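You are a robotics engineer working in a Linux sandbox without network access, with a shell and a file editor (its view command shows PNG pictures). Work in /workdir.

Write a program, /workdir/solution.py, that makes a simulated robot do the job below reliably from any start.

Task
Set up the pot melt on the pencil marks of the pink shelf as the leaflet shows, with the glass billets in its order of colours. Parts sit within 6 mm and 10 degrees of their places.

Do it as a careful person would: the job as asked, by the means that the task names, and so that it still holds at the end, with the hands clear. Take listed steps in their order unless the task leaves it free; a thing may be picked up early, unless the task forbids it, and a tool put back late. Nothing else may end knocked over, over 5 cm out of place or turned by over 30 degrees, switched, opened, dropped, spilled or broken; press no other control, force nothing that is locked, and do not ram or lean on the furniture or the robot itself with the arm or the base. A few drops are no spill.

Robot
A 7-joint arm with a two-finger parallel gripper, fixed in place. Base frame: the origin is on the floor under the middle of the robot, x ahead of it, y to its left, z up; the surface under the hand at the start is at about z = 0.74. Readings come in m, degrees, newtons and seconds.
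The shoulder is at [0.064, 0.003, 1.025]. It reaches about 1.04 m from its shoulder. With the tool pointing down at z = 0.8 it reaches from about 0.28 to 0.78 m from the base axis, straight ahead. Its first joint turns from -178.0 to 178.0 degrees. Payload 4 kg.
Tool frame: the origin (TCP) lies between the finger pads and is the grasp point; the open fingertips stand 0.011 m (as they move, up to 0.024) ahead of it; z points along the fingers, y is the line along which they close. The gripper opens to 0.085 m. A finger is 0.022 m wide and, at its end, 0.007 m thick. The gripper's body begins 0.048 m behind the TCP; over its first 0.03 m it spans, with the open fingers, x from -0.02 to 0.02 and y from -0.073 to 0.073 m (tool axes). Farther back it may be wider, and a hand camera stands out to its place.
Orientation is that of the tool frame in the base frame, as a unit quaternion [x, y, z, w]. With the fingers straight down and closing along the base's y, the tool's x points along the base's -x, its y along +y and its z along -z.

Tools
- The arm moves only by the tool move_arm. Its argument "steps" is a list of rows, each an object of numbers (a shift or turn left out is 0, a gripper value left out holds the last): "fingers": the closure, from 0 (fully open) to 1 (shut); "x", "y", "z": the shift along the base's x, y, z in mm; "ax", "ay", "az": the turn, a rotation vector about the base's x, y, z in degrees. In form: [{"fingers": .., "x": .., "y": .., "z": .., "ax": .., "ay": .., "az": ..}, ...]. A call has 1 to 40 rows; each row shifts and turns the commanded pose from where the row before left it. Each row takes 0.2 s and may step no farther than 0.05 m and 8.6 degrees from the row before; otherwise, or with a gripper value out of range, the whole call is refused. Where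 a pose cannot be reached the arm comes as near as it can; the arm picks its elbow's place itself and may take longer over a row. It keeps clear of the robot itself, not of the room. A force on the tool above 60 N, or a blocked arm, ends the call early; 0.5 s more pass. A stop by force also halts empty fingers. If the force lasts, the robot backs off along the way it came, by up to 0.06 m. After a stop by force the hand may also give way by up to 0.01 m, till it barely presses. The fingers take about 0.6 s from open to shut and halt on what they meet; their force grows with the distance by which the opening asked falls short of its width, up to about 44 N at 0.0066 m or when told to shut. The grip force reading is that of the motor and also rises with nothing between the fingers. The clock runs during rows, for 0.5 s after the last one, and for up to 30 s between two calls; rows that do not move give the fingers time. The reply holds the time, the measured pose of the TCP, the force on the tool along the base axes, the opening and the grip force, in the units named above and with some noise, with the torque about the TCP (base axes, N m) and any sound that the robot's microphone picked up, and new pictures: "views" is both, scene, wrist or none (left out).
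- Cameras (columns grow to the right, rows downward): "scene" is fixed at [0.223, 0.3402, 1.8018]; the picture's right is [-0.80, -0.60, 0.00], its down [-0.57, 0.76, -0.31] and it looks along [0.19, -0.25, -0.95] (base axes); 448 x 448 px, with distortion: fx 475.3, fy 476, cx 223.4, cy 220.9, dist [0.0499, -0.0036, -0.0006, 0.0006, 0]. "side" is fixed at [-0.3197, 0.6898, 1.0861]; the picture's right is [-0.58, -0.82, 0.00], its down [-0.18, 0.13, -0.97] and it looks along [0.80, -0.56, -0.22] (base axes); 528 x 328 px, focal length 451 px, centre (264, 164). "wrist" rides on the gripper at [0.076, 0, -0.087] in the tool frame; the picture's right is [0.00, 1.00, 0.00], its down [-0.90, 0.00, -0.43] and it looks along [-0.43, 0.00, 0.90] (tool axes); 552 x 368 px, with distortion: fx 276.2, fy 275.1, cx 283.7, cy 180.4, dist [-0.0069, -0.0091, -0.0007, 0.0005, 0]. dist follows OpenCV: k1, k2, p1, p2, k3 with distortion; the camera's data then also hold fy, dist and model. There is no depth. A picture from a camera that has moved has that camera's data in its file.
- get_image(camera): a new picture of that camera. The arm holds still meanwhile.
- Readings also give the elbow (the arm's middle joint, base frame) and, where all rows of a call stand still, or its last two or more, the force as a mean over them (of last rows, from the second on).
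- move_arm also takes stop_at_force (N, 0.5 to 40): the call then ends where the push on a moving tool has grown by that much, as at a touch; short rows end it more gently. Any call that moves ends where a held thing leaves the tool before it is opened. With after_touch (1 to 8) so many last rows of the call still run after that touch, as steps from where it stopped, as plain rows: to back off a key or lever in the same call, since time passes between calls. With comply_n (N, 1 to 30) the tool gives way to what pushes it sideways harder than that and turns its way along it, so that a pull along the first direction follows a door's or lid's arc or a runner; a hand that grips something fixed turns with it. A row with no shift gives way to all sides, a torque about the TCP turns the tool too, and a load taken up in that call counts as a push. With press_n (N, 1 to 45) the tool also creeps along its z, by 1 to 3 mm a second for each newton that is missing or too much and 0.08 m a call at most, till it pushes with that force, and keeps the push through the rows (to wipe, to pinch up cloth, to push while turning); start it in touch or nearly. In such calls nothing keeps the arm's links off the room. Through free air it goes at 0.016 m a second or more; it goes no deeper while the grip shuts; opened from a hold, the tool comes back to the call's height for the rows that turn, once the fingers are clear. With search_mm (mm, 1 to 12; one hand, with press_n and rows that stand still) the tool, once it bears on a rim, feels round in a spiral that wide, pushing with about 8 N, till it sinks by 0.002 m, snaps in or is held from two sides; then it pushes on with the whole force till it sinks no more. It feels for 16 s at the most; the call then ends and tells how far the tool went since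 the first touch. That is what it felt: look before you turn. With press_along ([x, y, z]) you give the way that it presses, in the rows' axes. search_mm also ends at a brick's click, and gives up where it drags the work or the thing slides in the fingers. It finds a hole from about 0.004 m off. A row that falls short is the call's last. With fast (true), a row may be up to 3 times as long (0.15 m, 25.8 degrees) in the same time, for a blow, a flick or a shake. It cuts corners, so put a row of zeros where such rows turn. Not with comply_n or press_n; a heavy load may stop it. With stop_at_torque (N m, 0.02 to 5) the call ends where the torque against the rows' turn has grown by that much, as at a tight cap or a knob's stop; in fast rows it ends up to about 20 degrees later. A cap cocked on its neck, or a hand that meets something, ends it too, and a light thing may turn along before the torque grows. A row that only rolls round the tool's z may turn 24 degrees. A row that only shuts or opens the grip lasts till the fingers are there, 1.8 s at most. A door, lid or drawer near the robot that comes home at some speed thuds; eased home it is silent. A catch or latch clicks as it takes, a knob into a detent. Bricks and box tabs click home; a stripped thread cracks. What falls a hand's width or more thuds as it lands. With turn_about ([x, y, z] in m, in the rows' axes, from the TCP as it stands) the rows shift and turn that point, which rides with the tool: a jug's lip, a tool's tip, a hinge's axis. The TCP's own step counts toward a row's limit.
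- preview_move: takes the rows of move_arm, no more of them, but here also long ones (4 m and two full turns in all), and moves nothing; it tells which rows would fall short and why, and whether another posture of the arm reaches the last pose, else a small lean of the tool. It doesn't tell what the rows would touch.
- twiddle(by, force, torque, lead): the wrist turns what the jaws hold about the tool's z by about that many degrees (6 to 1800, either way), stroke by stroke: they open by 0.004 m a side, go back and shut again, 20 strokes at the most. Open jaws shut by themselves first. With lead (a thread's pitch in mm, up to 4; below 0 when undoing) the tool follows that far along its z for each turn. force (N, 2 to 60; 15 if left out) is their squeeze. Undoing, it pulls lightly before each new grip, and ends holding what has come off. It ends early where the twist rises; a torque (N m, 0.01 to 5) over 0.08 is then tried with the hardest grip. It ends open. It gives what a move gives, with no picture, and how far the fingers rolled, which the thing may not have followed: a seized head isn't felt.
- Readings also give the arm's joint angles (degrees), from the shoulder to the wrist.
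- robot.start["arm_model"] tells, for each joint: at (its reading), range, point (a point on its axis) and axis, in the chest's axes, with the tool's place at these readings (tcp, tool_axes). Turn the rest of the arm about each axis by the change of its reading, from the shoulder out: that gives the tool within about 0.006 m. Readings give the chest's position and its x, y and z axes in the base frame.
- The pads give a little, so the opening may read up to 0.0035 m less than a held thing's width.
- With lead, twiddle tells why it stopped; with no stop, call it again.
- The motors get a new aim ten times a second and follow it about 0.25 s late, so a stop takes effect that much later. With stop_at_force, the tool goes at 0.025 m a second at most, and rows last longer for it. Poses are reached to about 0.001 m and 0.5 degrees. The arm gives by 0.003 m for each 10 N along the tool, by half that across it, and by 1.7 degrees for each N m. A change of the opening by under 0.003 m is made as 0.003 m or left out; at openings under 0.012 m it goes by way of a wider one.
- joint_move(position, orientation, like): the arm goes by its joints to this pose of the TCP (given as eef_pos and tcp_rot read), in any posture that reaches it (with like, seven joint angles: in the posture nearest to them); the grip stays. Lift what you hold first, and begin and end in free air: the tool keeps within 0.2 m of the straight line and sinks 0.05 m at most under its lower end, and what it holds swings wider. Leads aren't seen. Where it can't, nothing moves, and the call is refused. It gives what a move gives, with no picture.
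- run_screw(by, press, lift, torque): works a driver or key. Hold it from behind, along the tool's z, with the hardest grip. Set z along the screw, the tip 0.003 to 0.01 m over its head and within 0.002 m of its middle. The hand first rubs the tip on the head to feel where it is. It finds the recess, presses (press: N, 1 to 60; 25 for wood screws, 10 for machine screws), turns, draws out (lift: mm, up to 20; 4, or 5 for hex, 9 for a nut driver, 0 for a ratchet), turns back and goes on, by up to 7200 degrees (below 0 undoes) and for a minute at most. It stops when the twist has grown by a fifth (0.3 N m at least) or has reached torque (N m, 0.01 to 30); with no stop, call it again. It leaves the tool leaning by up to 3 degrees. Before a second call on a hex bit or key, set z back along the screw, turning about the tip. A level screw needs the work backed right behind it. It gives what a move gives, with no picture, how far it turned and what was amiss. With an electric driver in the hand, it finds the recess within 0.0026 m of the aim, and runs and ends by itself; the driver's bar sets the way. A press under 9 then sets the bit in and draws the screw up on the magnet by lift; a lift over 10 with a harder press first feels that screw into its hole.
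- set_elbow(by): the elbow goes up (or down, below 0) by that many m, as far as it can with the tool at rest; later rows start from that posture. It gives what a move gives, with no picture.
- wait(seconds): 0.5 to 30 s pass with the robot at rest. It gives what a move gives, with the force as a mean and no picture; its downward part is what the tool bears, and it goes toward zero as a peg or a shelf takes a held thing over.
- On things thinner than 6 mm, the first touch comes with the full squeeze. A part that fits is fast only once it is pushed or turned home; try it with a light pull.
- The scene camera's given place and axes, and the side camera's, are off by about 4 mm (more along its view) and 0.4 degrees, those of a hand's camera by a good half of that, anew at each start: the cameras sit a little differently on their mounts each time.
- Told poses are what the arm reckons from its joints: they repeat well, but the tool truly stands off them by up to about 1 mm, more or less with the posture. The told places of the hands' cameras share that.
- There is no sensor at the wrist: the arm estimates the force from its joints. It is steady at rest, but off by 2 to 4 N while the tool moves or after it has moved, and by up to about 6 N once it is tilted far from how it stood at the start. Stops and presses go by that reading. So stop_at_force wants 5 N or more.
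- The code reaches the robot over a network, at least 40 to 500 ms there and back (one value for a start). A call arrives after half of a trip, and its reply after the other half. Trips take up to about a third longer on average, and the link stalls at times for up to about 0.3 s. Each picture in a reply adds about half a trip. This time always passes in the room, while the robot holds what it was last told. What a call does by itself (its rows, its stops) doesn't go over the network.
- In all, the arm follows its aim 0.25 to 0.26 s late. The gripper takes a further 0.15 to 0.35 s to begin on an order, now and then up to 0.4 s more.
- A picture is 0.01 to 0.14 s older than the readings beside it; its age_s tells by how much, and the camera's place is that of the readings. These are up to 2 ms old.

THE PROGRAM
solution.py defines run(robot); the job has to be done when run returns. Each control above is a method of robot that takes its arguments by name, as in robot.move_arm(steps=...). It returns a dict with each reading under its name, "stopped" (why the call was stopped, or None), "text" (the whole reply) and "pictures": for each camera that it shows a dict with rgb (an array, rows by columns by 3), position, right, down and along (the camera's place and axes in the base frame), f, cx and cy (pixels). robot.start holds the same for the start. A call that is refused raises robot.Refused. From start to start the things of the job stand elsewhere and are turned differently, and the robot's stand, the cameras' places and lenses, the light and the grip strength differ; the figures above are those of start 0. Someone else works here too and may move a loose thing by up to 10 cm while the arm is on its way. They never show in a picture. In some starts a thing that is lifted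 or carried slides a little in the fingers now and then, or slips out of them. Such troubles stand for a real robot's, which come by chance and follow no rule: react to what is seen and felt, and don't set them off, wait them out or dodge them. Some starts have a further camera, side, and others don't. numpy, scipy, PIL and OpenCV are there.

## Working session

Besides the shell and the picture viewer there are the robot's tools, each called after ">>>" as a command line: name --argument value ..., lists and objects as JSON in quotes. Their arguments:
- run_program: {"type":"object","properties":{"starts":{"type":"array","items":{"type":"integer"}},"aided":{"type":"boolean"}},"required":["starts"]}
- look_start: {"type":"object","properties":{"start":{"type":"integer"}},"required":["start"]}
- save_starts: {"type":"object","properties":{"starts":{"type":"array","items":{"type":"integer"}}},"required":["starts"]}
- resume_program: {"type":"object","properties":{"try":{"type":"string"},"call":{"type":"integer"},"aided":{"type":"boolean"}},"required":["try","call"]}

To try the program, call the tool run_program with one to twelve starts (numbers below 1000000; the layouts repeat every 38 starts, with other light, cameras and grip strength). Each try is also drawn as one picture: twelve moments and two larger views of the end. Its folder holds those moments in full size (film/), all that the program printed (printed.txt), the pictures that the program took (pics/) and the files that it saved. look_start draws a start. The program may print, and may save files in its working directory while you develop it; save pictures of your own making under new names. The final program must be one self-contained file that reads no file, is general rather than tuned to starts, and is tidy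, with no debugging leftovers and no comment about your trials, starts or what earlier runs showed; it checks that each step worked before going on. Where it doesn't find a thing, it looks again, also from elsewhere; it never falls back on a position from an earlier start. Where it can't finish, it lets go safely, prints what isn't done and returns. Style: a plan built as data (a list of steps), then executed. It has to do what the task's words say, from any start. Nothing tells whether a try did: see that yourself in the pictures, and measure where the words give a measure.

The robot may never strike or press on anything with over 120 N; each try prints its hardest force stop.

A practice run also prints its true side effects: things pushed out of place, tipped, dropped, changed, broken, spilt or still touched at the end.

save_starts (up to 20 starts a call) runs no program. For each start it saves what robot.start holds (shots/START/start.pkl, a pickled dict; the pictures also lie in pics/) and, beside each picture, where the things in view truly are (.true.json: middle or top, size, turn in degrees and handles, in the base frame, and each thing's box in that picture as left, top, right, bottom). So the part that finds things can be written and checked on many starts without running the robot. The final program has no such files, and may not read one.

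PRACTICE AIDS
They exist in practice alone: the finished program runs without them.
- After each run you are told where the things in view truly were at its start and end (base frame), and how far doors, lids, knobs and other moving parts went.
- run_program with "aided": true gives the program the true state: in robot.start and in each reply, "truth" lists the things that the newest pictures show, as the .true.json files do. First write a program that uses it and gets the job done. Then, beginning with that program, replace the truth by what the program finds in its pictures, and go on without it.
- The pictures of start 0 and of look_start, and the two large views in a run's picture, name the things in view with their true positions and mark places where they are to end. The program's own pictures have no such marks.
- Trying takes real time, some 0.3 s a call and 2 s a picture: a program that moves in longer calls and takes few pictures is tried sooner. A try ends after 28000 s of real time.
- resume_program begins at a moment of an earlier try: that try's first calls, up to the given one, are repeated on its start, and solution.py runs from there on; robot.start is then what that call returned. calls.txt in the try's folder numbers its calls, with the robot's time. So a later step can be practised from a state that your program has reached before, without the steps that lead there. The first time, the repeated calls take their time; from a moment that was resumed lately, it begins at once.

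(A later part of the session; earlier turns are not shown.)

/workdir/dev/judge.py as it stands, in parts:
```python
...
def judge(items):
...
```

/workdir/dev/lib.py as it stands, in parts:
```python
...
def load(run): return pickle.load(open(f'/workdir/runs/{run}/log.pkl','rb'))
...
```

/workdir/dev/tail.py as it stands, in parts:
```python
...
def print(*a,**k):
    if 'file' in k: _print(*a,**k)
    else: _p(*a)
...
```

View /workdir/runs/033_start237/film.png

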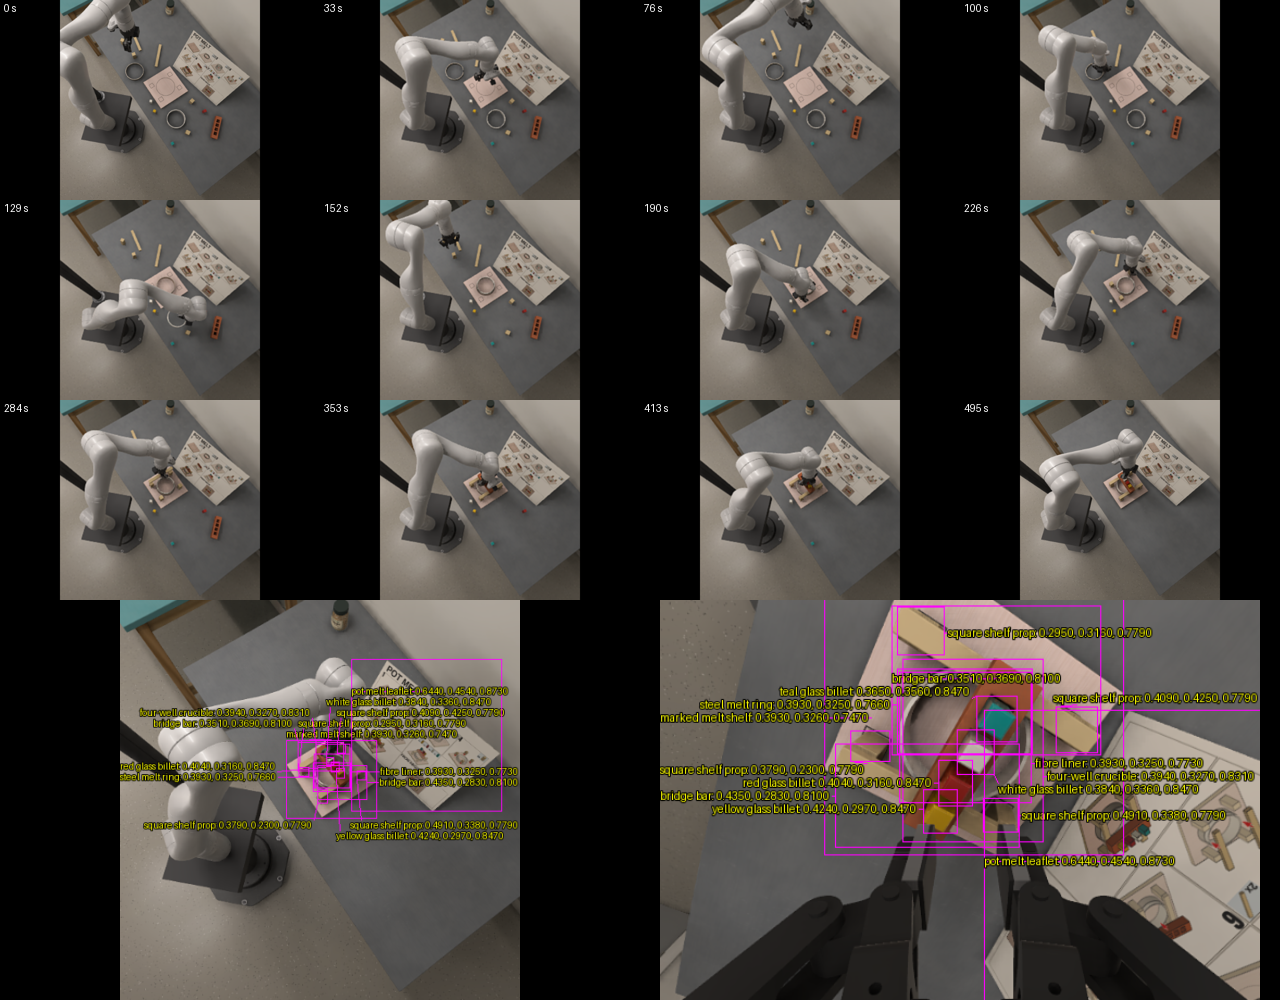

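```bash
cd /workdir/dev && cat > meas.py <<'E'
from judge import *
N=['marked melt shelf','steel melt ring','fibre liner']+['square shelf prop']*4+['bridge bar']*2+['four-well crucible']+[c+' glass billet' for c in ('teal','white','red','yellow')]
Z=[747,766,773]+[779]*4+[810]*2+[831]+[847]*4
for line in sys.stdin.read().strip().splitlines():
    name,rest=line.split(':'); rows=[list(map(float,p.split())) for p in rest.split(',')]
    print(name,judge([(n,np.array([r[0],r[1],z])/1000,r[2]) for n,z,r in zip(N,Z,rows)]))
E
python meas.py <<'E'
231: 263 506 -43,262 506 0,262 506 0,166 490 -43,272 605 -132,360 523 -43,254 408 -133,308 465 -42,219 546 -43,262 507 -43,231 536 137,252 517 -133,271 499 47,293 479 -42
232: 368 388 -131,368 388 0,368 387 0,349 485 49,269 396 -131,388 291 139,467 382 138,408 434 49,328 343 49,368 389 48,397 422 -42,378 401 49,359 379 138,342 357 -41
233: 364 506 -45,362 505 0,363 505 0,267 494 -45,377 604 -135,352 409 134,461 519 135,322 548 -45,407 464 135,364 506 135,335 536 135,354 514 -45,374 495 -45,394 476 45
234: 455 61 -86,454 61 0,455 61 0,528 126 94,537 5 4,375 117 -176,382 -3 -86,451 121 -86,459 1 -86,456 61 -86,453 104 3,455 75 94,456 46 94,458 19 4
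235: 421 106 103,420 105 0,420 106 0,484 183 -166,511 66 -77,359 30 104,332 146 -77,436 47 -77,407 164 103,421 105 -76,412 146 14,419 118 -166,424 90 104,432 65 104
236: 471 380 125,473 379 0,472 379 0,569 375 35,501 474 -145,443 287 125,374 385 -56,506 330 125,438 428 125,472 381 -55,446 416 -145,464 392 -55,479 370 -145,496 346 -146
237: 393 326 134,393 325 0,393 325 0,491 338 43,295 316 134,409 425 -46,379 230 133,435 283 -46,351 369 -46,394 327 -46,365 356 -136,384 336 -136,404 316 133,424 297 -136
238: 433 25 -178,433 24 0,433 25 0,371 102 -88,490 105 91,375 -54 -88,494 -50 92,494 26 2,372 25 -178,433 25 -178,391 23 92,419 25 -89,449 25 2,475 26 -178
239: 346 377 -45,347 376 0,347 377 0,248 364 135,359 475 45,332 280 -45,444 391 -135,389 335 -45,304 420 135,346 377 -45,316 407 45,335 388 45,355 368 44,375 346 45
240: 411 324 -46,410 323 0,410 323 0,314 312 -45,425 422 134,510 337 -135,398 226 -135,454 280 -46,370 367 -46,412 324 134,384 353 135,403 333 -136,423 313 -45,441 294 134
241: 331 406 -45,330 406 0,331 406 0,233 394 -45,345 505 -135,318 309 -135,429 419 45,288 449 -45,373 363 -45,330 406 135,301 436 135,321 415 -135,338 397 135,360 376 -135
242: 462 345 -46,461 344 0,462 345 0,364 335 44,478 443 134,447 249 -46,561 356 134,503 301 -46,421 389 134,462 345 133,433 375 -47,452 355 -46,473 334 -46,492 314 44
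E
cat > s3.py <<'E'
from lib import *
L=load('032_start230')
g=lambda e:(255*(e['pic']['rgb'][...,::-1]/255.)**0.8).astype(np.uint8)
tags=[e['tag'] for e in L[:14]]; print(tags)
ims=[cv2.resize(g(L[i]),None,fx=1.7,fy=1.7,interpolation=cv2.INTER_CUBIC) for i in (6,7,8,9)]
cv2.imwrite('../v/a.png',np.vstack([np.hstack(ims[:2]),np.hstack(ims[2:])]))
E
python s3.py
```

```text
231 n=14 worst 3.4 mm (red glass billet) 1 deg (yellow glass billet)
232 n=14 worst 2.7 mm (teal glass billet) 1 deg (teal glass billet)
233 n=14 worst 2.3 mm (steel melt ring) 1 deg (square shelf prop)
234 n=14 worst 2.5 mm (square shelf prop) 1 deg (teal glass billet)
235 n=14 worst 2.4 mm (red glass billet) 1 deg (yellow glass billet)
236 n=14 worst 2.3 mm (steel melt ring) 1 deg (yellow glass billet)
237 n=14 worst 2.3 mm (square shelf prop) 1 deg (square shelf prop)
238 n=14 worst 2.3 mm (bridge bar) 1 deg (white glass billet)
239 n=14 worst 1.6 mm (white glass billet) 1 deg (red glass billet)
240 n=14 worst 2.5 mm (teal glass billet) 1 deg (teal glass billet)
241 n=14 worst 3.0 mm (red glass billet) 0 deg (yellow glass billet)
242 n=14 worst 1.7 mm (square shelf prop) 1 deg (teal glass billet)
['views_from', 'views_from', 'views_from', 'views_from', 'views_from', 'views_from', 'views_from', 'views_from', 'views_from', 'views_from', 'pick', 'pick', 'set_down', 'transfer']
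```

View /workdir/v/a.png

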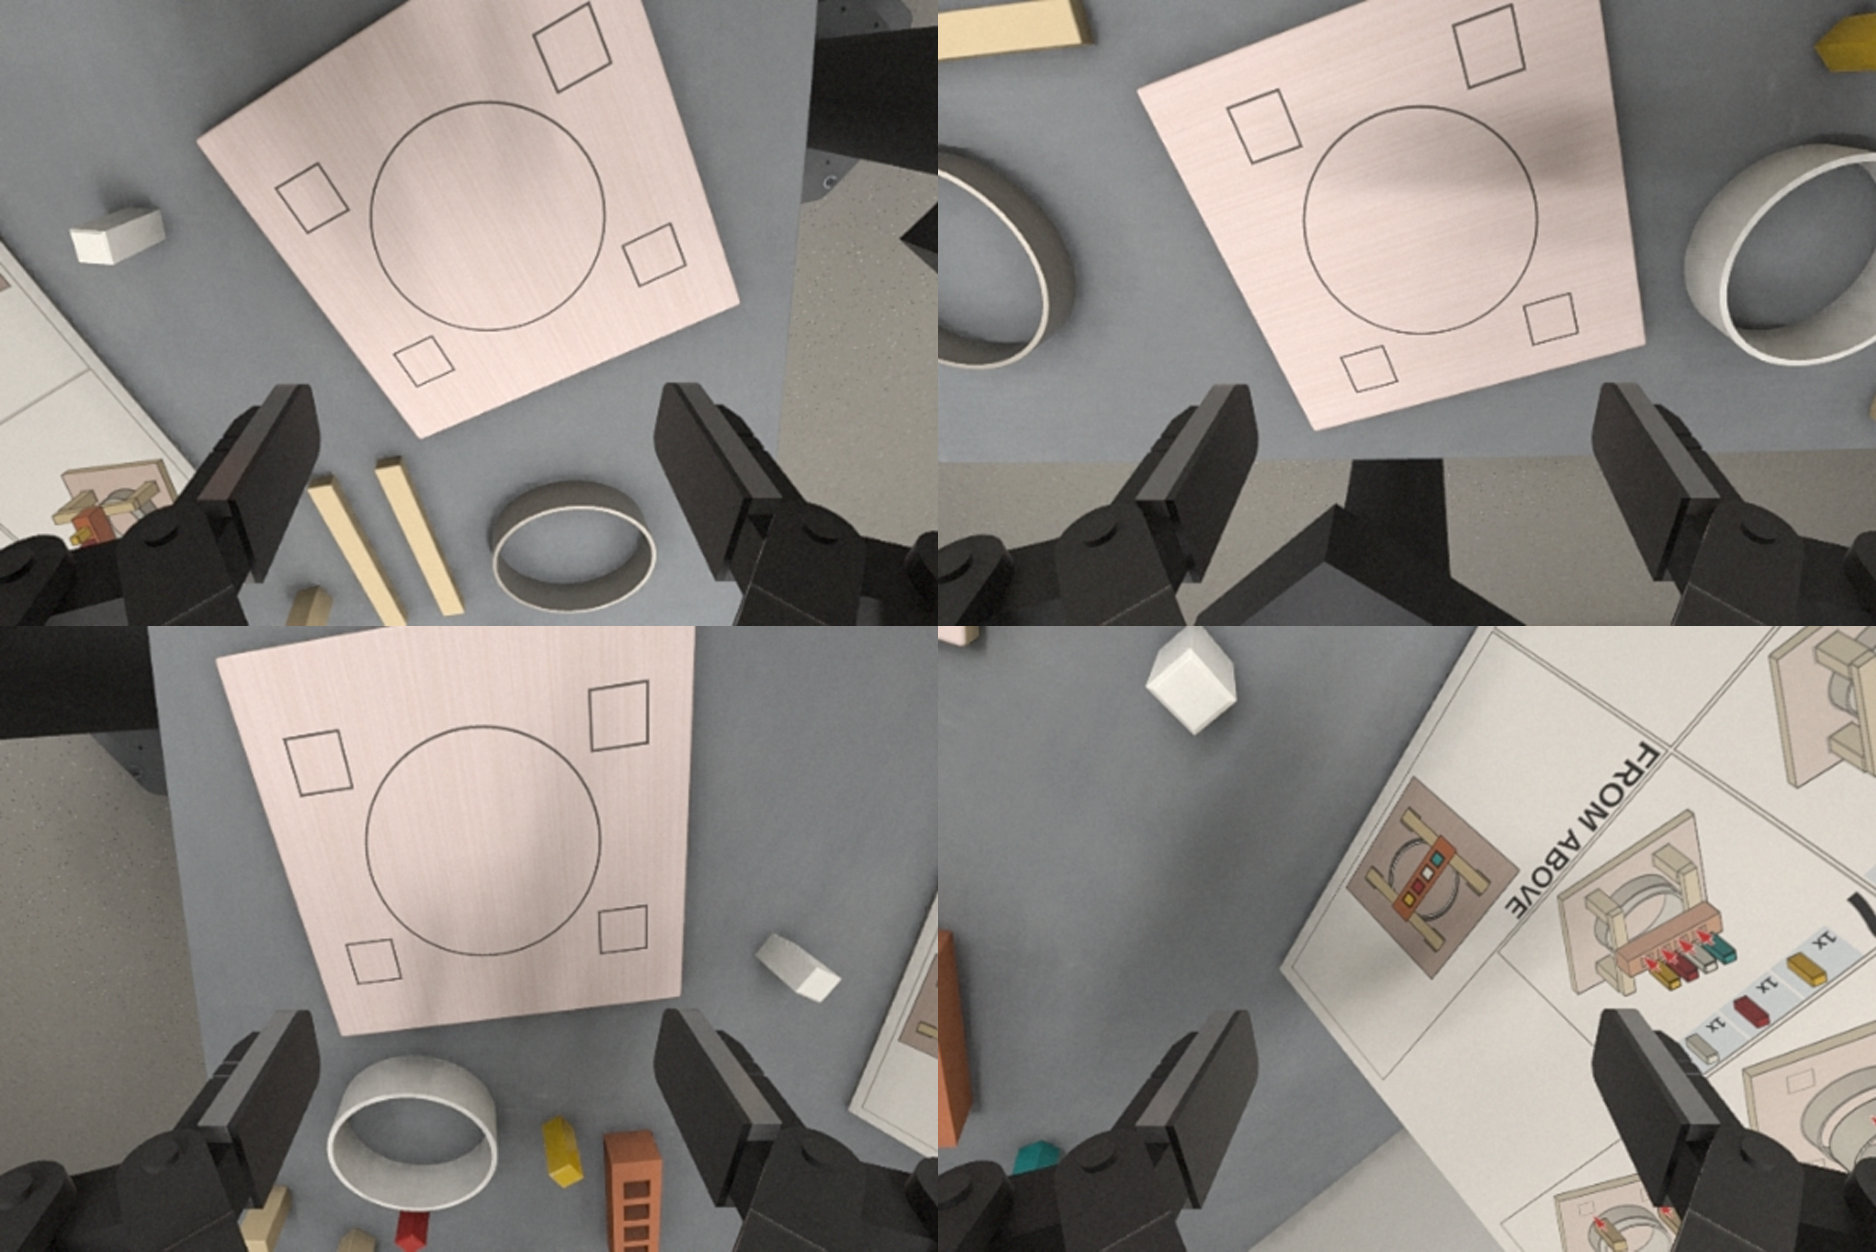

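>>> run_program --starts '[243,244,245,246,247,248,249,250,251,252,253,254]'

```text
start 243: the program ran to its end; ended at 471 s after 302 calls; force stops 0; side effects: none; picture: runs/034_start243/film.png
truly, at the start (base frame, m): marked melt shelf middle [0.465, 0.279, 0.747], turned 142.0 degrees; steel melt ring middle [0.244, 0.46, 0.752], turned 117.0 degrees; fibre liner middle [0.595, 0.087, 0.759], turned 47.0 degrees; square shelf prop middle [0.268, 0.67, 0.765], turned 160.0 degrees; square shelf prop middle [0.158, 0.371, 0.765], turned 128.0 degrees; square shelf prop middle [0.742, 0.094, 0.765], turned -77.0 degrees; square shelf prop middle [0.681, 0.208, 0.765], turned 25.0 degrees; bridge bar middle [0.329, 0.541, 0.746], turned 44.0 degrees; bridge bar middle [0.413, 0.623, 0.746], turned 152.0 degrees; four-well crucible middle [0.746, 0.228, 0.755], turned -39.0 degrees; teal glass billet middle [0.652, 0.245, 0.764], turned -111.0 degrees; white glass billet middle [0.701, -0.001, 0.764], turned 152.0 degrees; red glass billet middle [0.899, 0.207, 0.764], turned -96.0 degrees; yellow glass billet middle [0.505, 0.034, 0.764], turned -129.0 degrees
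truly, at the end (base frame, m): marked melt shelf middle [0.466, 0.279, 0.747], turned 142.0 degrees; steel melt ring middle [0.464, 0.278, 0.766], turned 80.0 degrees; fibre liner middle [0.465, 0.278, 0.773], turned -141.0 degrees; square shelf prop middle [0.466, 0.377, 0.779], turned 52.0 degrees; square shelf prop middle [0.37, 0.254, 0.779], turned 52.0 degrees; square shelf prop middle [0.561, 0.302, 0.779], turned -128.0 degrees; square shelf prop middle [0.465, 0.179, 0.779], turned -38.0 degrees; bridge bar middle [0.419, 0.315, 0.81], turned -38.0 degrees; bridge bar middle [0.513, 0.241, 0.81], turned 142.0 degrees; four-well crucible middle [0.467, 0.279, 0.831], turned -38.0 degrees; teal glass billet middle [0.435, 0.304, 0.847], turned -129.0 degrees; white glass billet middle [0.456, 0.288, 0.847], turned 142.0 degrees; red glass billet middle [0.478, 0.27, 0.847], turned -128.0 degrees; yellow glass billet middle [0.501, 0.253, 0.847], turned -38.0 degrees; pot melt leaflet middle [0.721, 0.508, 0.873], turned -57.0 degrees
The pot melt is set up.

start 244: the program ran to its end; ended at 498 s after 310 calls; force stops 0; side effects: none; picture: runs/034_start244/film.png
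truly, at the start (base frame, m): marked melt shelf middle [0.405, 0.313, 0.747], turned 36.0 degrees; steel melt ring middle [0.237, 0.486, 0.752], turned -171.0 degrees; fibre liner middle [0.544, 0.156, 0.759], turned -45.0 degrees; square shelf prop middle [0.061, 0.461, 0.765], turned -66.0 degrees; square shelf prop middle [0.005, 0.552, 0.765], turned -4.0 degrees; square shelf prop middle [0.452, 0.109, 0.765], turned -102.0 degrees; square shelf prop middle [0.643, 0.385, 0.765], turned 78.0 degrees; bridge bar middle [0.168, 0.694, 0.746], turned -53.0 degrees; bridge bar middle [0.376, 0.695, 0.746], turned -75.0 degrees; four-well crucible middle [0.668, 0.272, 0.755], turned 69.0 degrees; teal glass billet middle [0.727, 0.02, 0.764], turned 54.0 degrees; white glass billet middle [0.661, 0.043, 0.764], turned 81.0 degrees; red glass billet middle [0.689, 0.174, 0.764], turned -96.0 degrees; yellow glass billet middle [0.508, 0.451, 0.764], turned -11.0 degrees; pot melt leaflet middle [0.673, 0.579, 0.873], turned -39.0 degrees
truly, at the end (base frame, m): marked melt shelf middle [0.405, 0.313, 0.747], turned 36.0 degrees; steel melt ring middle [0.405, 0.312, 0.766], turned -134.0 degrees; fibre liner middle [0.406, 0.313, 0.773], turned -60.0 degrees; square shelf prop middle [0.31, 0.342, 0.779], turned -54.0 degrees; square shelf prop middle [0.408, 0.413, 0.779], turned 36.0 degrees; square shelf prop middle [0.402, 0.216, 0.779], turned 36.0 degrees; square shelf prop middle [0.5, 0.288, 0.779], turned -144.0 degrees; bridge bar middle [0.455, 0.349, 0.81], turned 36.0 degrees; bridge bar middle [0.358, 0.278, 0.81], turned 36.0 degrees; four-well crucible middle [0.405, 0.314, 0.831], turned 36.0 degrees; teal glass billet middle [0.372, 0.29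, 0.847], turned 126.0 degrees; white glass billet middle [0.393, 0.305, 0.847], turned 36.0 degrees; red glass billet middle [0.416, 0.322, 0.847], turned -144.0 degrees; yellow glass billet middle [0.439, 0.339, 0.847], turned 126.0 degrees; pot melt leaflet middle [0.673, 0.579, 0.873], turned -39.0 degrees
The pot melt is set up.

start 245: the program ran to its end; ended at 606 s after 313 calls; force stops 0; side effects: none; picture: runs/034_start245/film.png
truly, at the start (base frame, m): marked melt shelf middle [0.437, 0.307, 0.747], turned 132.0 degrees; steel melt ring middle [0.286, 0.476, 0.752], turned -64.0 degrees; fibre liner middle [0.528, 0.096, 0.759], turned -35.0 degrees; square shelf prop middle [0.163, 0.535, 0.765], turned -47.0 degrees; square shelf prop middle [0.407, 0.73, 0.765], turned -169.0 degrees; square shelf prop middle [0.781, 0.296, 0.765], turned -32.0 degrees; square shelf prop middle [0.745, 0.227, 0.765], turned 115.0 degrees; bridge bar middle [0.364, 0.576, 0.746], turned 44.0 degrees; bridge bar middle [0.415, 0.646, 0.746], turned -131.0 degrees; four-well crucible middle [0.686, 0.358, 0.755], turned -62.0 degrees; teal glass billet middle [0.599, 0.215, 0.764], turned -66.0 degrees; white glass billet middle [0.642, 0.191, 0.764], turned 71.0 degrees; red glass billet middle [0.628, 0.045, 0.764], turned -98.0 degrees; yellow glass billet middle [0.564, 0.413, 0.764], turned 33.0 degrees
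truly, at the end (base frame, m): marked melt shelf middle [0.437, 0.307, 0.747], turned 132.0 degrees; steel melt ring middle [0.436, 0.307, 0.766], turned -112.0 degrees; fibre liner middle [0.436, 0.307, 0.773], turned 27.0 degrees; square shelf prop middle [0.34, 0.301, 0.779], turned -139.0 degrees; square shelf prop middle [0.456, 0.405, 0.779], turned -138.0 degrees; square shelf prop middle [0.536, 0.314, 0.779], turned -138.0 degrees; square shelf prop middle [0.419, 0.21, 0.779], turned 41.0 degrees; bridge bar middle [0.398, 0.352, 0.81], turned -49.0 degrees; bridge bar middle [0.477, 0.262, 0.81], turned 132.0 degrees; four-well crucible middle [0.437, 0.307, 0.831], turned -49.0 degrees; teal glass billet middle [0.409, 0.338, 0.847], turned -49.0 degrees; white glass billet middle [0.428, 0.318, 0.847], turned 42.0 degrees; red glass billet middle [0.447, 0.297, 0.847], turned -48.0 degrees; yellow glass billet middle [0.464, 0.276, 0.847], turned -49.0 degrees; pot melt leaflet middle [0.709, 0.612, 0.873], turned -41.0 degrees
The pot melt is set up.

start 246: the program ran to its end; ended at 597 s after 348 calls; force stops 0; side effects: none; picture: runs/034_start246/film.png
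truly, at the start (base frame, m): marked melt shelf middle [0.461, 0.006, 0.747], turned -87.0 degrees; steel melt ring middle [0.339, 0.231, 0.752], turned -168.0 degrees; fibre liner middle [0.348, -0.257, 0.759], turned -112.0 degrees; square shelf prop middle [0.291, 0.053, 0.765], turned -13.0 degrees; square shelf prop middle [0.317, 0.419, 0.765], turned -122.0 degrees; square shelf prop middle [0.495, -0.424, 0.765], turned 88.0 degrees; square shelf prop middle [0.49, -0.368, 0.765], turned 52.0 degrees; bridge bar middle [0.509, 0.259, 0.746], turned -7.0 degrees; bridge bar middle [0.654, 0.268, 0.746], turned -53.0 degrees; four-well crucible middle [0.607, -0.316, 0.755], turned 86.0 degrees; teal glass billet middle [0.627, -0.003, 0.764], turned -124.0 degrees; white glass billet middle [0.642, -0.124, 0.764], turned 152.0 degrees; red glass billet middle [0.552, -0.229, 0.764], turned -84.0 degrees; yellow glass billet middle [0.385, -0.434, 0.764], turned -159.0 degrees
truly, at the end (base frame, m): marked melt shelf middle [0.461, 0.006, 0.747], turned -87.0 degrees; steel melt ring middle [0.46, 0.007, 0.766], turned 107.0 degrees; fibre liner middle [0.46, 0.006, 0.773], turned 32.0 degrees; square shelf prop middle [0.378, 0.06, 0.779], turned -85.0 degrees; square shelf prop middle [0.535, 0.07, 0.779], turned 93.0 degrees; square shelf prop middle [0.543, -0.049, 0.779], turned -176.0 degrees; square shelf prop middle [0.387, -0.062, 0.779], turned 3.0 degrees; bridge bar middle [0.457, 0.065, 0.81], turned -87.0 degrees; bridge bar middle [0.465, -0.054, 0.81], turned -87.0 degrees; four-well crucible middle [0.462, 0.005, 0.831], turned 94.0 degrees; teal glass billet middle [0.46, 0.045, 0.847], turned -176.0 degrees; white glass billet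 middle [0.46, 0.017, 0.847], turned -176.0 degrees; red glass billet middle [0.463, -0.01, 0.847], turned -86.0 degrees; yellow glass billet middle [0.464, -0.038, 0.847], turned -176.0 degrees; pot melt leaflet middle [0.775, -0.036, 0.873], turned -91.0 degrees
Setback: the move was stopped: stopped in row 5: the held thing left the tool; the commanded pose is now the measured one
Setback: the move was stopped: stopped in row 5: the held thing left the tool; the commanded pose is now the measured one
Setback: the prop or a thing next to it is not where it was
The pot melt is set up.

start 247: the program ran to its end; ended at 563 s after 298 calls; force stops 0; side effects: none; picture: runs/034_start247/film.png
truly, at the start (base frame, m): marked melt shelf middle [0.377, 0.403, 0.747], turned -46.0 degrees; steel melt ring middle [0.123, 0.51, 0.752], turned -51.0 degrees; fibre liner middle [0.459, 0.2, 0.759], turned -39.0 degrees; square shelf prop middle [0.347, 0.62, 0.765], turned -156.0 degrees; square shelf prop middle [-0.025, 0.59, 0.765], turned 68.0 degrees; square shelf prop middle [0.608, 0.033, 0.765], turned -163.0 degrees; square shelf prop middle [0.792, 0.299, 0.765], turned 34.0 degrees; bridge bar middle [0.217, 0.619, 0.746], turned 58.0 degrees; bridge bar middle [0.245, 0.705, 0.746], turned 45.0 degrees; four-well crucible middle [0.599, 0.282, 0.755], turned -20.0 degrees; teal glass billet middle [0.574, 0.437, 0.764], turned -126.0 degrees; white glass billet middle [0.486, 0.504, 0.764], turned -108.0 degrees; red glass billet middle [0.52, 0.116, 0.764], turned 54.0 degrees; yellow glass billet middle [0.685, 0.359, 0.764], turned 81.0 degrees
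truly, at the end (base frame, m): marked melt shelf middle [0.377, 0.403, 0.747], turned -46.0 degrees; steel melt ring middle [0.377, 0.403, 0.766], turned -96.0 degrees; fibre liner middle [0.378, 0.403, 0.773], turned 86.0 degrees; square shelf prop middle [0.278, 0.392, 0.779], turned 135.0 degrees; square shelf prop middle [0.391, 0.501, 0.779], turned -46.0 degrees; square shelf prop middle [0.365, 0.307, 0.779], turned -46.0 degrees; square shelf prop middle [0.475, 0.417, 0.779], turned 45.0 degrees; bridge bar middle [0.335, 0.446, 0.81], turned -46.0 degrees; bridge bar middle [0.419, 0.36, 0.81], turned -46.0 degrees; four-well crucible middle [0.378, 0.403, 0.831], turned -46.0 degrees; teal glass billet middle [0.347, 0.434, 0.847], turned 44.0 degrees; white glass billet middle [0.368, 0.412, 0.847], turned -135.0 degrees; red glass billet middle [0.389, 0.393, 0.847], turned 44.0 degrees; yellow glass billet middle [0.407, 0.374, 0.847], turned 134.0 degrees; pot melt leaflet middle [0.575, 0.682, 0.873], turned -34.0 degrees
The pot melt is set up.

start 248: the program ran to its end; ended at 491 s after 299 calls; force stops 0; side effects: none; picture: runs/034_start248/film.png
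truly, at the start (base frame, m): marked melt shelf middle [0.524, 0.147, 0.747], turned -78.0 degrees; steel melt ring middle [0.409, 0.393, 0.752], turned 4.0 degrees; fibre liner middle [0.42, -0.074, 0.759], turned 97.0 degrees; square shelf prop middle [0.421, 0.504, 0.765], turned 78.0 degrees; square shelf prop middle [0.653, 0.537, 0.765], turned 159.0 degrees; square shelf prop middle [0.644, -0.223, 0.765], turned 81.0 degrees; square shelf prop middle [0.381, -0.31, 0.765], turned 8.0 degrees; bridge bar middle [0.578, 0.415, 0.746], turned -1.0 degrees; bridge bar middle [0.634, 0.406, 0.746], turned 5.0 degrees; four-well crucible middle [0.629, -0.052, 0.755], turned 11.0 degrees; teal glass billet middle [0.508, -0.23, 0.764], turned -112.0 degrees; white glass billet middle [0.353, -0.247, 0.764], turned -71.0 degrees; red glass billet middle [0.779, -0.131, 0.764], turned 57.0 degrees; yellow glass billet middle [0.396, -0.193, 0.764], turned 174.0 degrees; pot melt leaflet middle [0.825, 0.164, 0.873], turned -90.0 degrees
truly, at the end (base frame, m): marked melt shelf middle [0.524, 0.147, 0.747], turned -78.0 degrees; steel melt ring middle [0.522, 0.147, 0.766], turned -74.0 degrees; fibre liner middle [0.523, 0.147, 0.773], turned -131.0 degrees; square shelf prop middle [0.437, 0.191, 0.779], turned 101.0 degrees; square shelf prop middle [0.588, 0.222, 0.779], turned -169.0 degrees; square shelf prop middle [0.46, 0.073, 0.779], turned 102.0 degrees; square shelf prop middle [0.613, 0.104, 0.779], turned 102.0 degrees; bridge bar middle [0.511, 0.206, 0.81], turned -79.0 degrees; bridge bar middle [0.536, 0.089, 0.81], turned -78.0 degrees; four-well crucible middle [0.524, 0.147, 0.831], turned 102.0 degrees; teal glass billet middle [0.515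, 0.188, 0.847], turned 12.0 degrees; white glass billet middle [0.521, 0.162, 0.847], turned -168.0 degrees; red glass billet middle [0.527, 0.135, 0.847], turned -168.0 degrees; yellow glass billet middle [0.532, 0.107, 0.847], turned -78.0 degrees; pot melt leaflet middle [0.825, 0.164, 0.873], turned -90.0 degrees
The pot melt is set up.

start 249: the program ran to its end; ended at 466 s after 286 calls; force stops 0; side effects: none; picture: runs/034_start249/film.png
truly, at the start (base frame, m): marked melt shelf middle [0.389, 0.414, 0.747], turned -43.0 degrees; steel melt ring middle [0.183, 0.526, 0.752], turned -114.0 degrees; fibre liner middle [0.527, 0.151, 0.759], turned -37.0 degrees; square shelf prop middle [0.052, 0.65, 0.765], turned -29.0 degrees; square shelf prop middle [-0.011, 0.632, 0.765], turned -64.0 degrees; square shelf prop middle [0.728, 0.086, 0.765], turned -63.0 degrees; square shelf prop middle [0.618, 0.012, 0.765], turned 44.0 degrees; bridge bar middle [0.22, 0.808, 0.746], turned -44.0 degrees; bridge bar middle [0.351, 0.793, 0.746], turned 168.0 degrees; four-well crucible middle [0.742, 0.197, 0.755], turned -76.0 degrees; teal glass billet middle [0.443, 0.081, 0.764], turned -145.0 degrees; white glass billet middle [0.33, 0.566, 0.764], turned 46.0 degrees; red glass billet middle [0.54, 0.354, 0.764], turned -34.0 degrees; yellow glass billet middle [0.596, 0.353, 0.764], turned -150.0 degrees; pot melt leaflet middle [0.608, 0.593, 0.873], turned -44.0 degrees
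truly, at the end (base frame, m): marked melt shelf middle [0.389, 0.414, 0.747], turned -43.0 degrees; steel melt ring middle [0.389, 0.413, 0.766], turned -136.0 degrees; fibre liner middle [0.388, 0.413, 0.773], turned -60.0 degrees; square shelf prop middle [0.292, 0.396, 0.779], turned -133.0 degrees; square shelf prop middle [0.398, 0.513, 0.779], turned -133.0 degrees; square shelf prop middle [0.486, 0.432, 0.779], turned 47.0 degrees; square shelf prop middle [0.381, 0.317, 0.779], turned 138.0 degrees; bridge bar middle [0.433, 0.373, 0.81], turned 138.0 degrees; bridge bar middle [0.344, 0.454, 0.81], turned 138.0 degrees; four-well crucible middle [0.39, 0.413, 0.831], turned -42.0 degrees; teal glass billet middle [0.36, 0.44, 0.847], turned -132.0 degrees; white glass billet middle [0.38, 0.421, 0.847], turned 48.0 degrees; red glass billet middle [0.401, 0.403, 0.847], turned -42.0 degrees; yellow glass billet middle [0.421, 0.385, 0.847], turned 138.0 degrees; pot melt leaflet middle [0.608, 0.593, 0.873], turned -44.0 degrees
The pot melt is set up.

start 250: the program ran to its end; ended at 478 s after 303 calls; force stops 0; side effects: none; picture: runs/034_start250/film.png
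truly, at the start (base frame, m): marked melt shelf middle [0.456, -0.008, 0.747], turned -85.0 degrees; steel melt ring middle [0.351, 0.262, 0.752], turned -132.0 degrees; fibre liner middle [0.347, -0.234, 0.759], turned -114.0 degrees; square shelf prop middle [0.637, 0.205, 0.765], turned 95.0 degrees; square shelf prop middle [0.596, 0.266, 0.765], turned -176.0 degrees; square shelf prop middle [0.628, -0.426, 0.765], turned -37.0 degrees; square shelf prop middle [0.535, -0.294, 0.765], turned -24.0 degrees; bridge bar middle [0.508, 0.225, 0.746], turned 178.0 degrees; bridge bar middle [0.612, 0.424, 0.746], turned 99.0 degrees; four-well crucible middle [0.662, -0.287, 0.755], turned 115.0 degrees; teal glass billet middle [0.47, -0.272, 0.764], turned 103.0 degrees; white glass billet middle [0.606, 0.156, 0.764], turned 83.0 degrees; red glass billet middle [0.338, -0.348, 0.764], turned 25.0 degrees; yellow glass billet middle [0.491, -0.368, 0.764], turned -158.0 degrees
truly, at the end (base frame, m): marked melt shelf middle [0.456, -0.008, 0.747], turned -85.0 degrees; steel melt ring middle [0.457, -0.007, 0.766], turned 144.0 degrees; fibre liner middle [0.456, -0.008, 0.773], turned -108.0 degrees; square shelf prop middle [0.373, 0.045, 0.779], turned -84.0 degrees; square shelf prop middle [0.53, 0.059, 0.779], turned 95.0 degrees; square shelf prop middle [0.54, -0.06, 0.779], turned 5.0 degrees; square shelf prop middle [0.386, -0.075, 0.779], turned 5.0 degrees; bridge bar middle [0.451, 0.051, 0.81], turned 96.0 degrees; bridge bar middle [0.461, -0.068, 0.81], turned 96.0 degrees; four-well crucible middle [0.456, -0.008, 0.831], turned 95.0 degrees; teal glass billet middle [0.451, 0.035, 0.847], turned 5.0 degrees; white glass billet middle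 [0.454, 0.004, 0.847], turned 95.0 degrees; red glass billet middle [0.457, -0.024, 0.847], turned 6.0 degrees; yellow glass billet middle [0.459, -0.051, 0.847], turned -85.0 degrees; pot melt leaflet middle [0.781, 0.069, 0.873], turned -93.0 degrees
The pot melt is set up.

start 251: the program ran to its end; ended at 514 s after 306 calls; force stops 0; side effects: none; picture: runs/034_start251/film.png
truly, at the start (base frame, m): marked melt shelf middle [0.443, -0.007, 0.747], turned -88.0 degrees; steel melt ring middle [0.483, 0.233, 0.752], turned -72.0 degrees; fibre liner middle [0.35, -0.217, 0.759], turned -89.0 degrees; square shelf prop middle [0.566, 0.383, 0.765], turned 87.0 degrees; square shelf prop middle [0.491, 0.375, 0.765], turned 120.0 degrees; square shelf prop middle [0.61, -0.275, 0.765], turned -118.0 degrees; square shelf prop middle [0.541, -0.239, 0.765], turned 103.0 degrees; bridge bar middle [0.635, -0.043, 0.746], turned -179.0 degrees; bridge bar middle [0.314, 0.241, 0.746], turned -13.0 degrees; four-well crucible middle [0.758, -0.304, 0.755], turned 57.0 degrees; teal glass billet middle [0.605, -0.198, 0.764], turned 87.0 degrees; white glass billet middle [0.484, -0.275, 0.764], turned -42.0 degrees; red glass billet middle [0.503, -0.353, 0.764], turned -22.0 degrees; yellow glass billet middle [0.402, -0.313, 0.764], turned -29.0 degrees
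truly, at the end (base frame, m): marked melt shelf middle [0.443, -0.007, 0.747], turned -88.0 degrees; steel melt ring middle [0.443, -0.005, 0.766], turned 1.0 degrees; fibre liner middle [0.443, -0.006, 0.773], turned -27.0 degrees; square shelf prop middle [0.525, -0.063, 0.779], turned 3.0 degrees; square shelf prop middle [0.52, 0.057, 0.779], turned 3.0 degrees; square shelf prop middle [0.369, -0.07, 0.779], turned -87.0 degrees; square shelf prop middle [0.364, 0.05, 0.779], turned -177.0 degrees; bridge bar middle [0.441, 0.053, 0.81], turned 93.0 degrees; bridge bar middle [0.446, -0.067, 0.81], turned -88.0 degrees; four-well crucible middle [0.444, -0.007, 0.831], turned 93.0 degrees; teal glass billet middle [0.441, 0.034, 0.847], turned 92.0 degrees; white glass billet middle [0.443, 0.008, 0.847], turned -86.0 degrees; red glass billet middle [0.445, -0.022, 0.847], turned -87.0 degrees; yellow glass billet middle [0.447, -0.049, 0.847], turned 94.0 degrees; pot melt leaflet middle [0.796, 0.01, 0.873], turned -95.0 degrees
The pot melt is set up.

start 252: the program ran to its end; ended at 498 s after 306 calls; force stops 0; side effects: none; picture: runs/034_start252/film.png
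truly, at the start (base frame, m): marked melt shelf middle [0.479, 0.366, 0.747], turned 43.0 degrees; steel melt ring middle [0.172, 0.52, 0.752], turned 127.0 degrees; fibre liner middle [0.522, 0.106, 0.759], turned 125.0 degrees; square shelf prop middle [0.244, 0.765, 0.765], turned 11.0 degrees; square shelf prop middle [0.253, 0.372, 0.765], turned -146.0 degrees; square shelf prop middle [0.63, 0.299, 0.765], turned -4.0 degrees; square shelf prop middle [0.766, 0.099, 0.765], turned 131.0 degrees; bridge bar middle [0.312, 0.541, 0.746], turned 50.0 degrees; bridge bar middle [0.379, 0.605, 0.746], turned 53.0 degrees; four-well crucible middle [0.652, 0.209, 0.755], turned 46.0 degrees; teal glass billet middle [0.736, 0.318, 0.764], turned 24.0 degrees; white glass billet middle [0.736, 0.196, 0.764], turned 127.0 degrees; red glass billet middle [0.614, 0.049, 0.764], turned -78.0 degrees; yellow glass billet middle [0.647, 0.122, 0.764], turned -131.0 degrees; pot melt leaflet middle [0.632, 0.631, 0.873], turned -33.0 degrees
truly, at the end (base frame, m): marked melt shelf middle [0.479, 0.366, 0.747], turned 43.0 degrees; steel melt ring middle [0.479, 0.367, 0.766], turned 169.0 degrees; fibre liner middle [0.479, 0.366, 0.773], turned 167.0 degrees; square shelf prop middle [0.469, 0.465, 0.779], turned 42.0 degrees; square shelf prop middle [0.382, 0.383, 0.779], turned 43.0 degrees; square shelf prop middle [0.488, 0.267, 0.779], turned -137.0 degrees; square shelf prop middle [0.576, 0.35, 0.779], turned 133.0 degrees; bridge bar middle [0.435, 0.325, 0.81], turned -137.0 degrees; bridge bar middle [0.524, 0.406, 0.81], turned -137.0 degrees; four-well crucible middle [0.48, 0.367, 0.831], turned 43.0 degrees; teal glass billet middle [0.45, 0.339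, 0.847], turned 43.0 degrees; white glass billet middle [0.47, 0.358, 0.847], turned -137.0 degrees; red glass billet middle [0.49, 0.377, 0.847], turned -137.0 degrees; yellow glass billet middle [0.512, 0.395, 0.847], turned 43.0 degrees; pot melt leaflet middle [0.632, 0.631, 0.873], turned -33.0 degrees
The pot melt is set up.

start 253: the program ran to its end; ended at 551 s after 299 calls; force stops 0; side effects: none; picture: runs/034_start253/film.png
truly, at the start (base frame, m): marked melt shelf middle [0.37, -0.074, 0.747], turned -93.0 degrees; steel melt ring middle [0.356, 0.206, 0.752], turned -32.0 degrees; fibre liner middle [0.309, -0.279, 0.759], turned -90.0 degrees; square shelf prop middle [0.416, 0.337, 0.765], turned 44.0 degrees; square shelf prop middle [0.612, 0.257, 0.765], turned 67.0 degrees; square shelf prop middle [0.398, -0.443, 0.765], turned 99.0 degrees; square shelf prop middle [0.523, -0.261, 0.765], turned -35.0 degrees; bridge bar middle [0.558, 0.142, 0.746], turned -55.0 degrees; bridge bar middle [0.609, 0.356, 0.746], turned -95.0 degrees; four-well crucible middle [0.507, -0.527, 0.755], turned -176.0 degrees; teal glass billet middle [0.383, -0.398, 0.764], turned -96.0 degrees; white glass billet middle [0.487, -0.363, 0.764], turned -125.0 degrees; red glass billet middle [0.596, -0.368, 0.764], turned -3.0 degrees; yellow glass billet middle [0.606, 0.041, 0.764], turned -43.0 degrees; pot melt leaflet middle [0.776, -0.057, 0.873], turned -84.0 degrees
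truly, at the end (base frame, m): marked melt shelf middle [0.37, -0.074, 0.747], turned -93.0 degrees; steel melt ring middle [0.37, -0.073, 0.766], turned -95.0 degrees; fibre liner middle [0.37, -0.073, 0.773], turned -73.0 degrees; square shelf prop middle [0.445, -0.138, 0.779], turned -93.0 degrees; square shelf prop middle [0.452, -0.017, 0.779], turned 87.0 degrees; square shelf prop middle [0.289, -0.13, 0.779], turned 177.0 degrees; square shelf prop middle [0.294, -0.01, 0.779], turned -3.0 degrees; bridge bar middle [0.373, -0.015, 0.81], turned -93.0 degrees; bridge bar middle [0.367, -0.134, 0.81], turned -92.0 degrees; four-well crucible middle [0.369, -0.075, 0.831], turned 87.0 degrees; teal glass billet middle [0.371, -0.032, 0.847], turned 178.0 degrees; white glass billet middle [0.371, -0.06, 0.847], turned 177.0 degrees; red glass billet middle [0.369, -0.09, 0.847], turned -3.0 degrees; yellow glass billet middle [0.368, -0.118, 0.847], turned -3.0 degrees; pot melt leaflet middle [0.776, -0.057, 0.873], turned -84.0 degrees
The pot melt is set up.

start 254: the program ran to its end; ended at 516 s after 285 calls; force stops 0; side effects: none; picture: runs/034_start254/film.png
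truly, at the start (base frame, m): marked melt shelf middle [0.476, 0.004, 0.747], turned -87.0 degrees; steel melt ring middle [0.352, 0.226, 0.752], turned -5.0 degrees; fibre liner middle [0.408, -0.42, 0.759], turned -174.0 degrees; square shelf prop middle [0.294, 0.016, 0.765], turned 112.0 degrees; square shelf prop middle [0.463, 0.216, 0.765], turned 64.0 degrees; square shelf prop middle [0.451, -0.191, 0.765], turned 50.0 degrees; square shelf prop middle [0.668, -0.378, 0.765], turned -116.0 degrees; bridge bar middle [0.43, 0.442, 0.746], turned -52.0 degrees; bridge bar middle [0.561, 0.262, 0.746], turned 15.0 degrees; four-well crucible middle [0.629, -0.217, 0.755], turned -84.0 degrees; teal glass billet middle [0.311, -0.119, 0.764], turned 33.0 degrees; white glass billet middle [0.267, -0.075, 0.764], turned 31.0 degrees; red glass billet middle [0.555, -0.347, 0.764], turned -12.0 degrees; yellow glass billet middle [0.504, -0.363, 0.764], turned -78.0 degrees
truly, at the end (base frame, m): marked melt shelf middle [0.476, 0.004, 0.747], turned -87.0 degrees; steel melt ring middle [0.475, 0.004, 0.766], turned -91.0 degrees; fibre liner middle [0.475, 0.004, 0.773], turned 129.0 degrees; square shelf prop middle [0.395, 0.059, 0.779], turned -177.0 degrees; square shelf prop middle [0.552, 0.069, 0.779], turned 94.0 degrees; square shelf prop middle [0.404, -0.06, 0.779], turned 93.0 degrees; square shelf prop middle [0.559, -0.051, 0.779], turned -87.0 degrees; bridge bar middle [0.481, -0.055, 0.81], turned -86.0 degrees; bridge bar middle [0.473, 0.064, 0.81], turned -87.0 degrees; four-well crucible middle [0.477, 0.005, 0.831], turned -86.0 degrees; teal glass billet middle [0.474, 0.045, 0.847], turned 4.0 degrees; white glass billet middle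 [0.477, 0.018, 0.847], turned 4.0 degrees; red glass billet middle [0.478, -0.01, 0.847], turned -87.0 degrees; yellow glass billet middle [0.481, -0.036, 0.847], turned 3.0 degrees; pot melt leaflet middle [0.757, 0.088, 0.873], turned -89.0 degrees
The pot melt is set up.
```

```bash
cd /workdir/dev && python meas.py <<'E'
243: 466 279 142,464 278 0,465 278 0,466 377 52,370 254 52,561 302 -128,465 179 -38,419 315 -38,513 241 142,467 279 -38,435 304 -129,456 288 142,478 270 -128,501 253 -38
244: 405 313 36,405 312 0,406 313 0,310 342 -54,408 413 36,402 216 36,500 288 -144,455 349 36,358 278 36,405 314 36,372 290 126,393 305 36,416 322 -144,439 339 126
245: 437 307 132,436 307 0,436 307 0,340 301 -139,456 405 -138,536 314 -138,419 210 41,398 352 -49,477 262 132,437 307 -49,409 338 -49,428 318 42,447 297 -48,464 276 -49
246: 461 6 -87,460 7 0,460 6 0,378 60 -85,535 70 93,543 -49 -176,387 -62 3,457 65 -87,465 -54 -87,462 5 94,460 45 -176,460 17 -176,463 -10 -86,464 -38 -176
247: 377 403 -46,377 403 0,378 403 0,278 392 135,391 501 -46,365 307 -46,475 417 45,335 446 -46,419 360 -46,378 403 -46,347 434 44,368 412 -135,389 393 44,407 374 134
248: 524 147 -78,522 147 0,523 147 0,437 191 101,588 222 -169,460 73 102,613 104 102,511 206 -79,536 89 -78,524 147 102,515 188 12,521 162 -168,527 135 -168,532 107 -78
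249: 389 414 -43,389 413 0,388 413 0,292 396 -133,398 513 -133,486 432 47,381 317 138,433 373 138,344 454 138,390 413 -42,360 440 -132,380 421 48,401 403 -42,421 385 138
250: 456 -8 -85,457 -7 0,456 -8 0,373 45 -84,530 59 95,540 -60 5,386 -75 5,451 51 96,461 -68 96,456 -8 95,451 35 5,454 4 95,457 -24 6,459 -51 -85
251: 443 -7 -88,443 -5 0,443 -6 0,525 -63 3,520 57 3,369 -70 -87,364 50 -177,441 53 93,446 -67 -88,444 -7 93,441 34 92,443 8 -86,445 -22 -87,447 -49 94
252: 479 366 43,479 367 0,479 366 0,469 465 42,382 383 43,488 267 -137,576 350 133,435 325 -137,524 406 -137,480 367 43,450 339 43,470 358 -137,490 377 -137,512 395 43
253: 370 -74 -93,370 -73 0,370 -73 0,445 -138 -93,452 -17 87,289 -130 177,294 -10 -3,373 -15 -93,367 -134 -92,369 -75 87,371 -32 178,371 -60 177,369 -90 -3,368 -118 -3
254: 476 4 -87,475 4 0,475 4 0,395 59 -177,552 69 94,404 -60 93,559 -51 -87,481 -55 -86,473 64 -87,477 5 -86,474 45 4,477 18 4,478 -10 -87,481 -36 3
E
cd ..; cmp solution.py runs/034_start246/solution.py && echo same; grep -nE "open\(|pickle|truth|import " solution.py; grep -n "#" solution.py | grep -iE "start|trial|run|earlier|seen in" ; cp solution.py /tmp/solution_final24.py
```

```text
243 n=14 worst 2.3 mm (steel melt ring) 1 deg (teal glass billet)
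244 n=14 worst 2.9 mm (square shelf prop) 0 deg (yellow glass billet)
245 n=14 worst 2.0 mm (square shelf prop) 1 deg (yellow glass billet)
246 n=14 worst 4.1 mm (square shelf prop) 2 deg (square shelf prop)
247 n=14 worst 3.0 mm (square shelf prop) 1 deg (white glass billet)
248 n=14 worst 2.3 mm (square shelf prop) 1 deg (square shelf prop)
249 n=14 worst 3.2 mm (teal glass billet) 1 deg (yellow glass billet)
250 n=14 worst 2.5 mm (square shelf prop) 1 deg (square shelf prop)
251 n=14 worst 2.5 mm (yellow glass billet) 2 deg (yellow glass billet)
252 n=14 worst 2.4 mm (teal glass billet) 1 deg (square shelf prop)
253 n=14 worst 2.1 mm (yellow glass billet) 1 deg (teal glass billet)
254 n=14 worst 3.4 mm (yellow glass billet) 1 deg (white glass billet)
same
7:import contextlib
8:import itertools
9:from dataclasses import dataclass
10:from functools import lru_cache, partial
12:import cv2
13:import numpy as np
14:from scipy.optimize import linear_sum_assignment
15:from scipy.spatial.transform import Rotation
81:    def is_open(self):
936:    def in_the_open(self, view, thing):
951:                        and any(self.in_the_open(view, thing) for view in views):
1354:            if lost in scene.lost and step.shape.size == lost.shape.size and step.is_open():
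1381:            for thing in self.scene.all(step.shape) if step.is_open() else ():
1225:        self.right = None     # the direction in which the leaflet's left-to-right runs on the shelf
```

View /workdir/runs/034_start246/film.png

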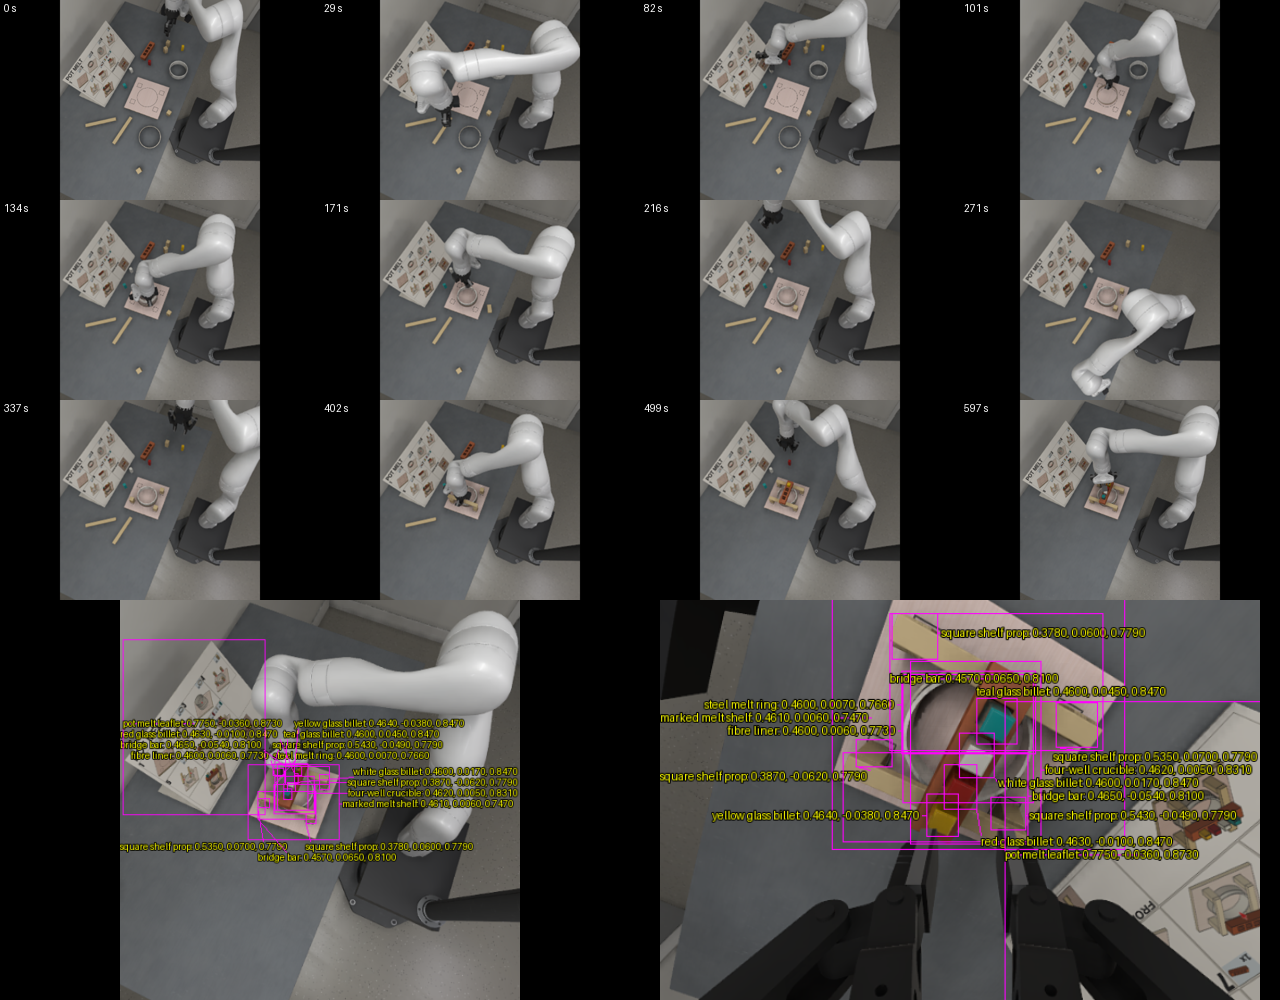

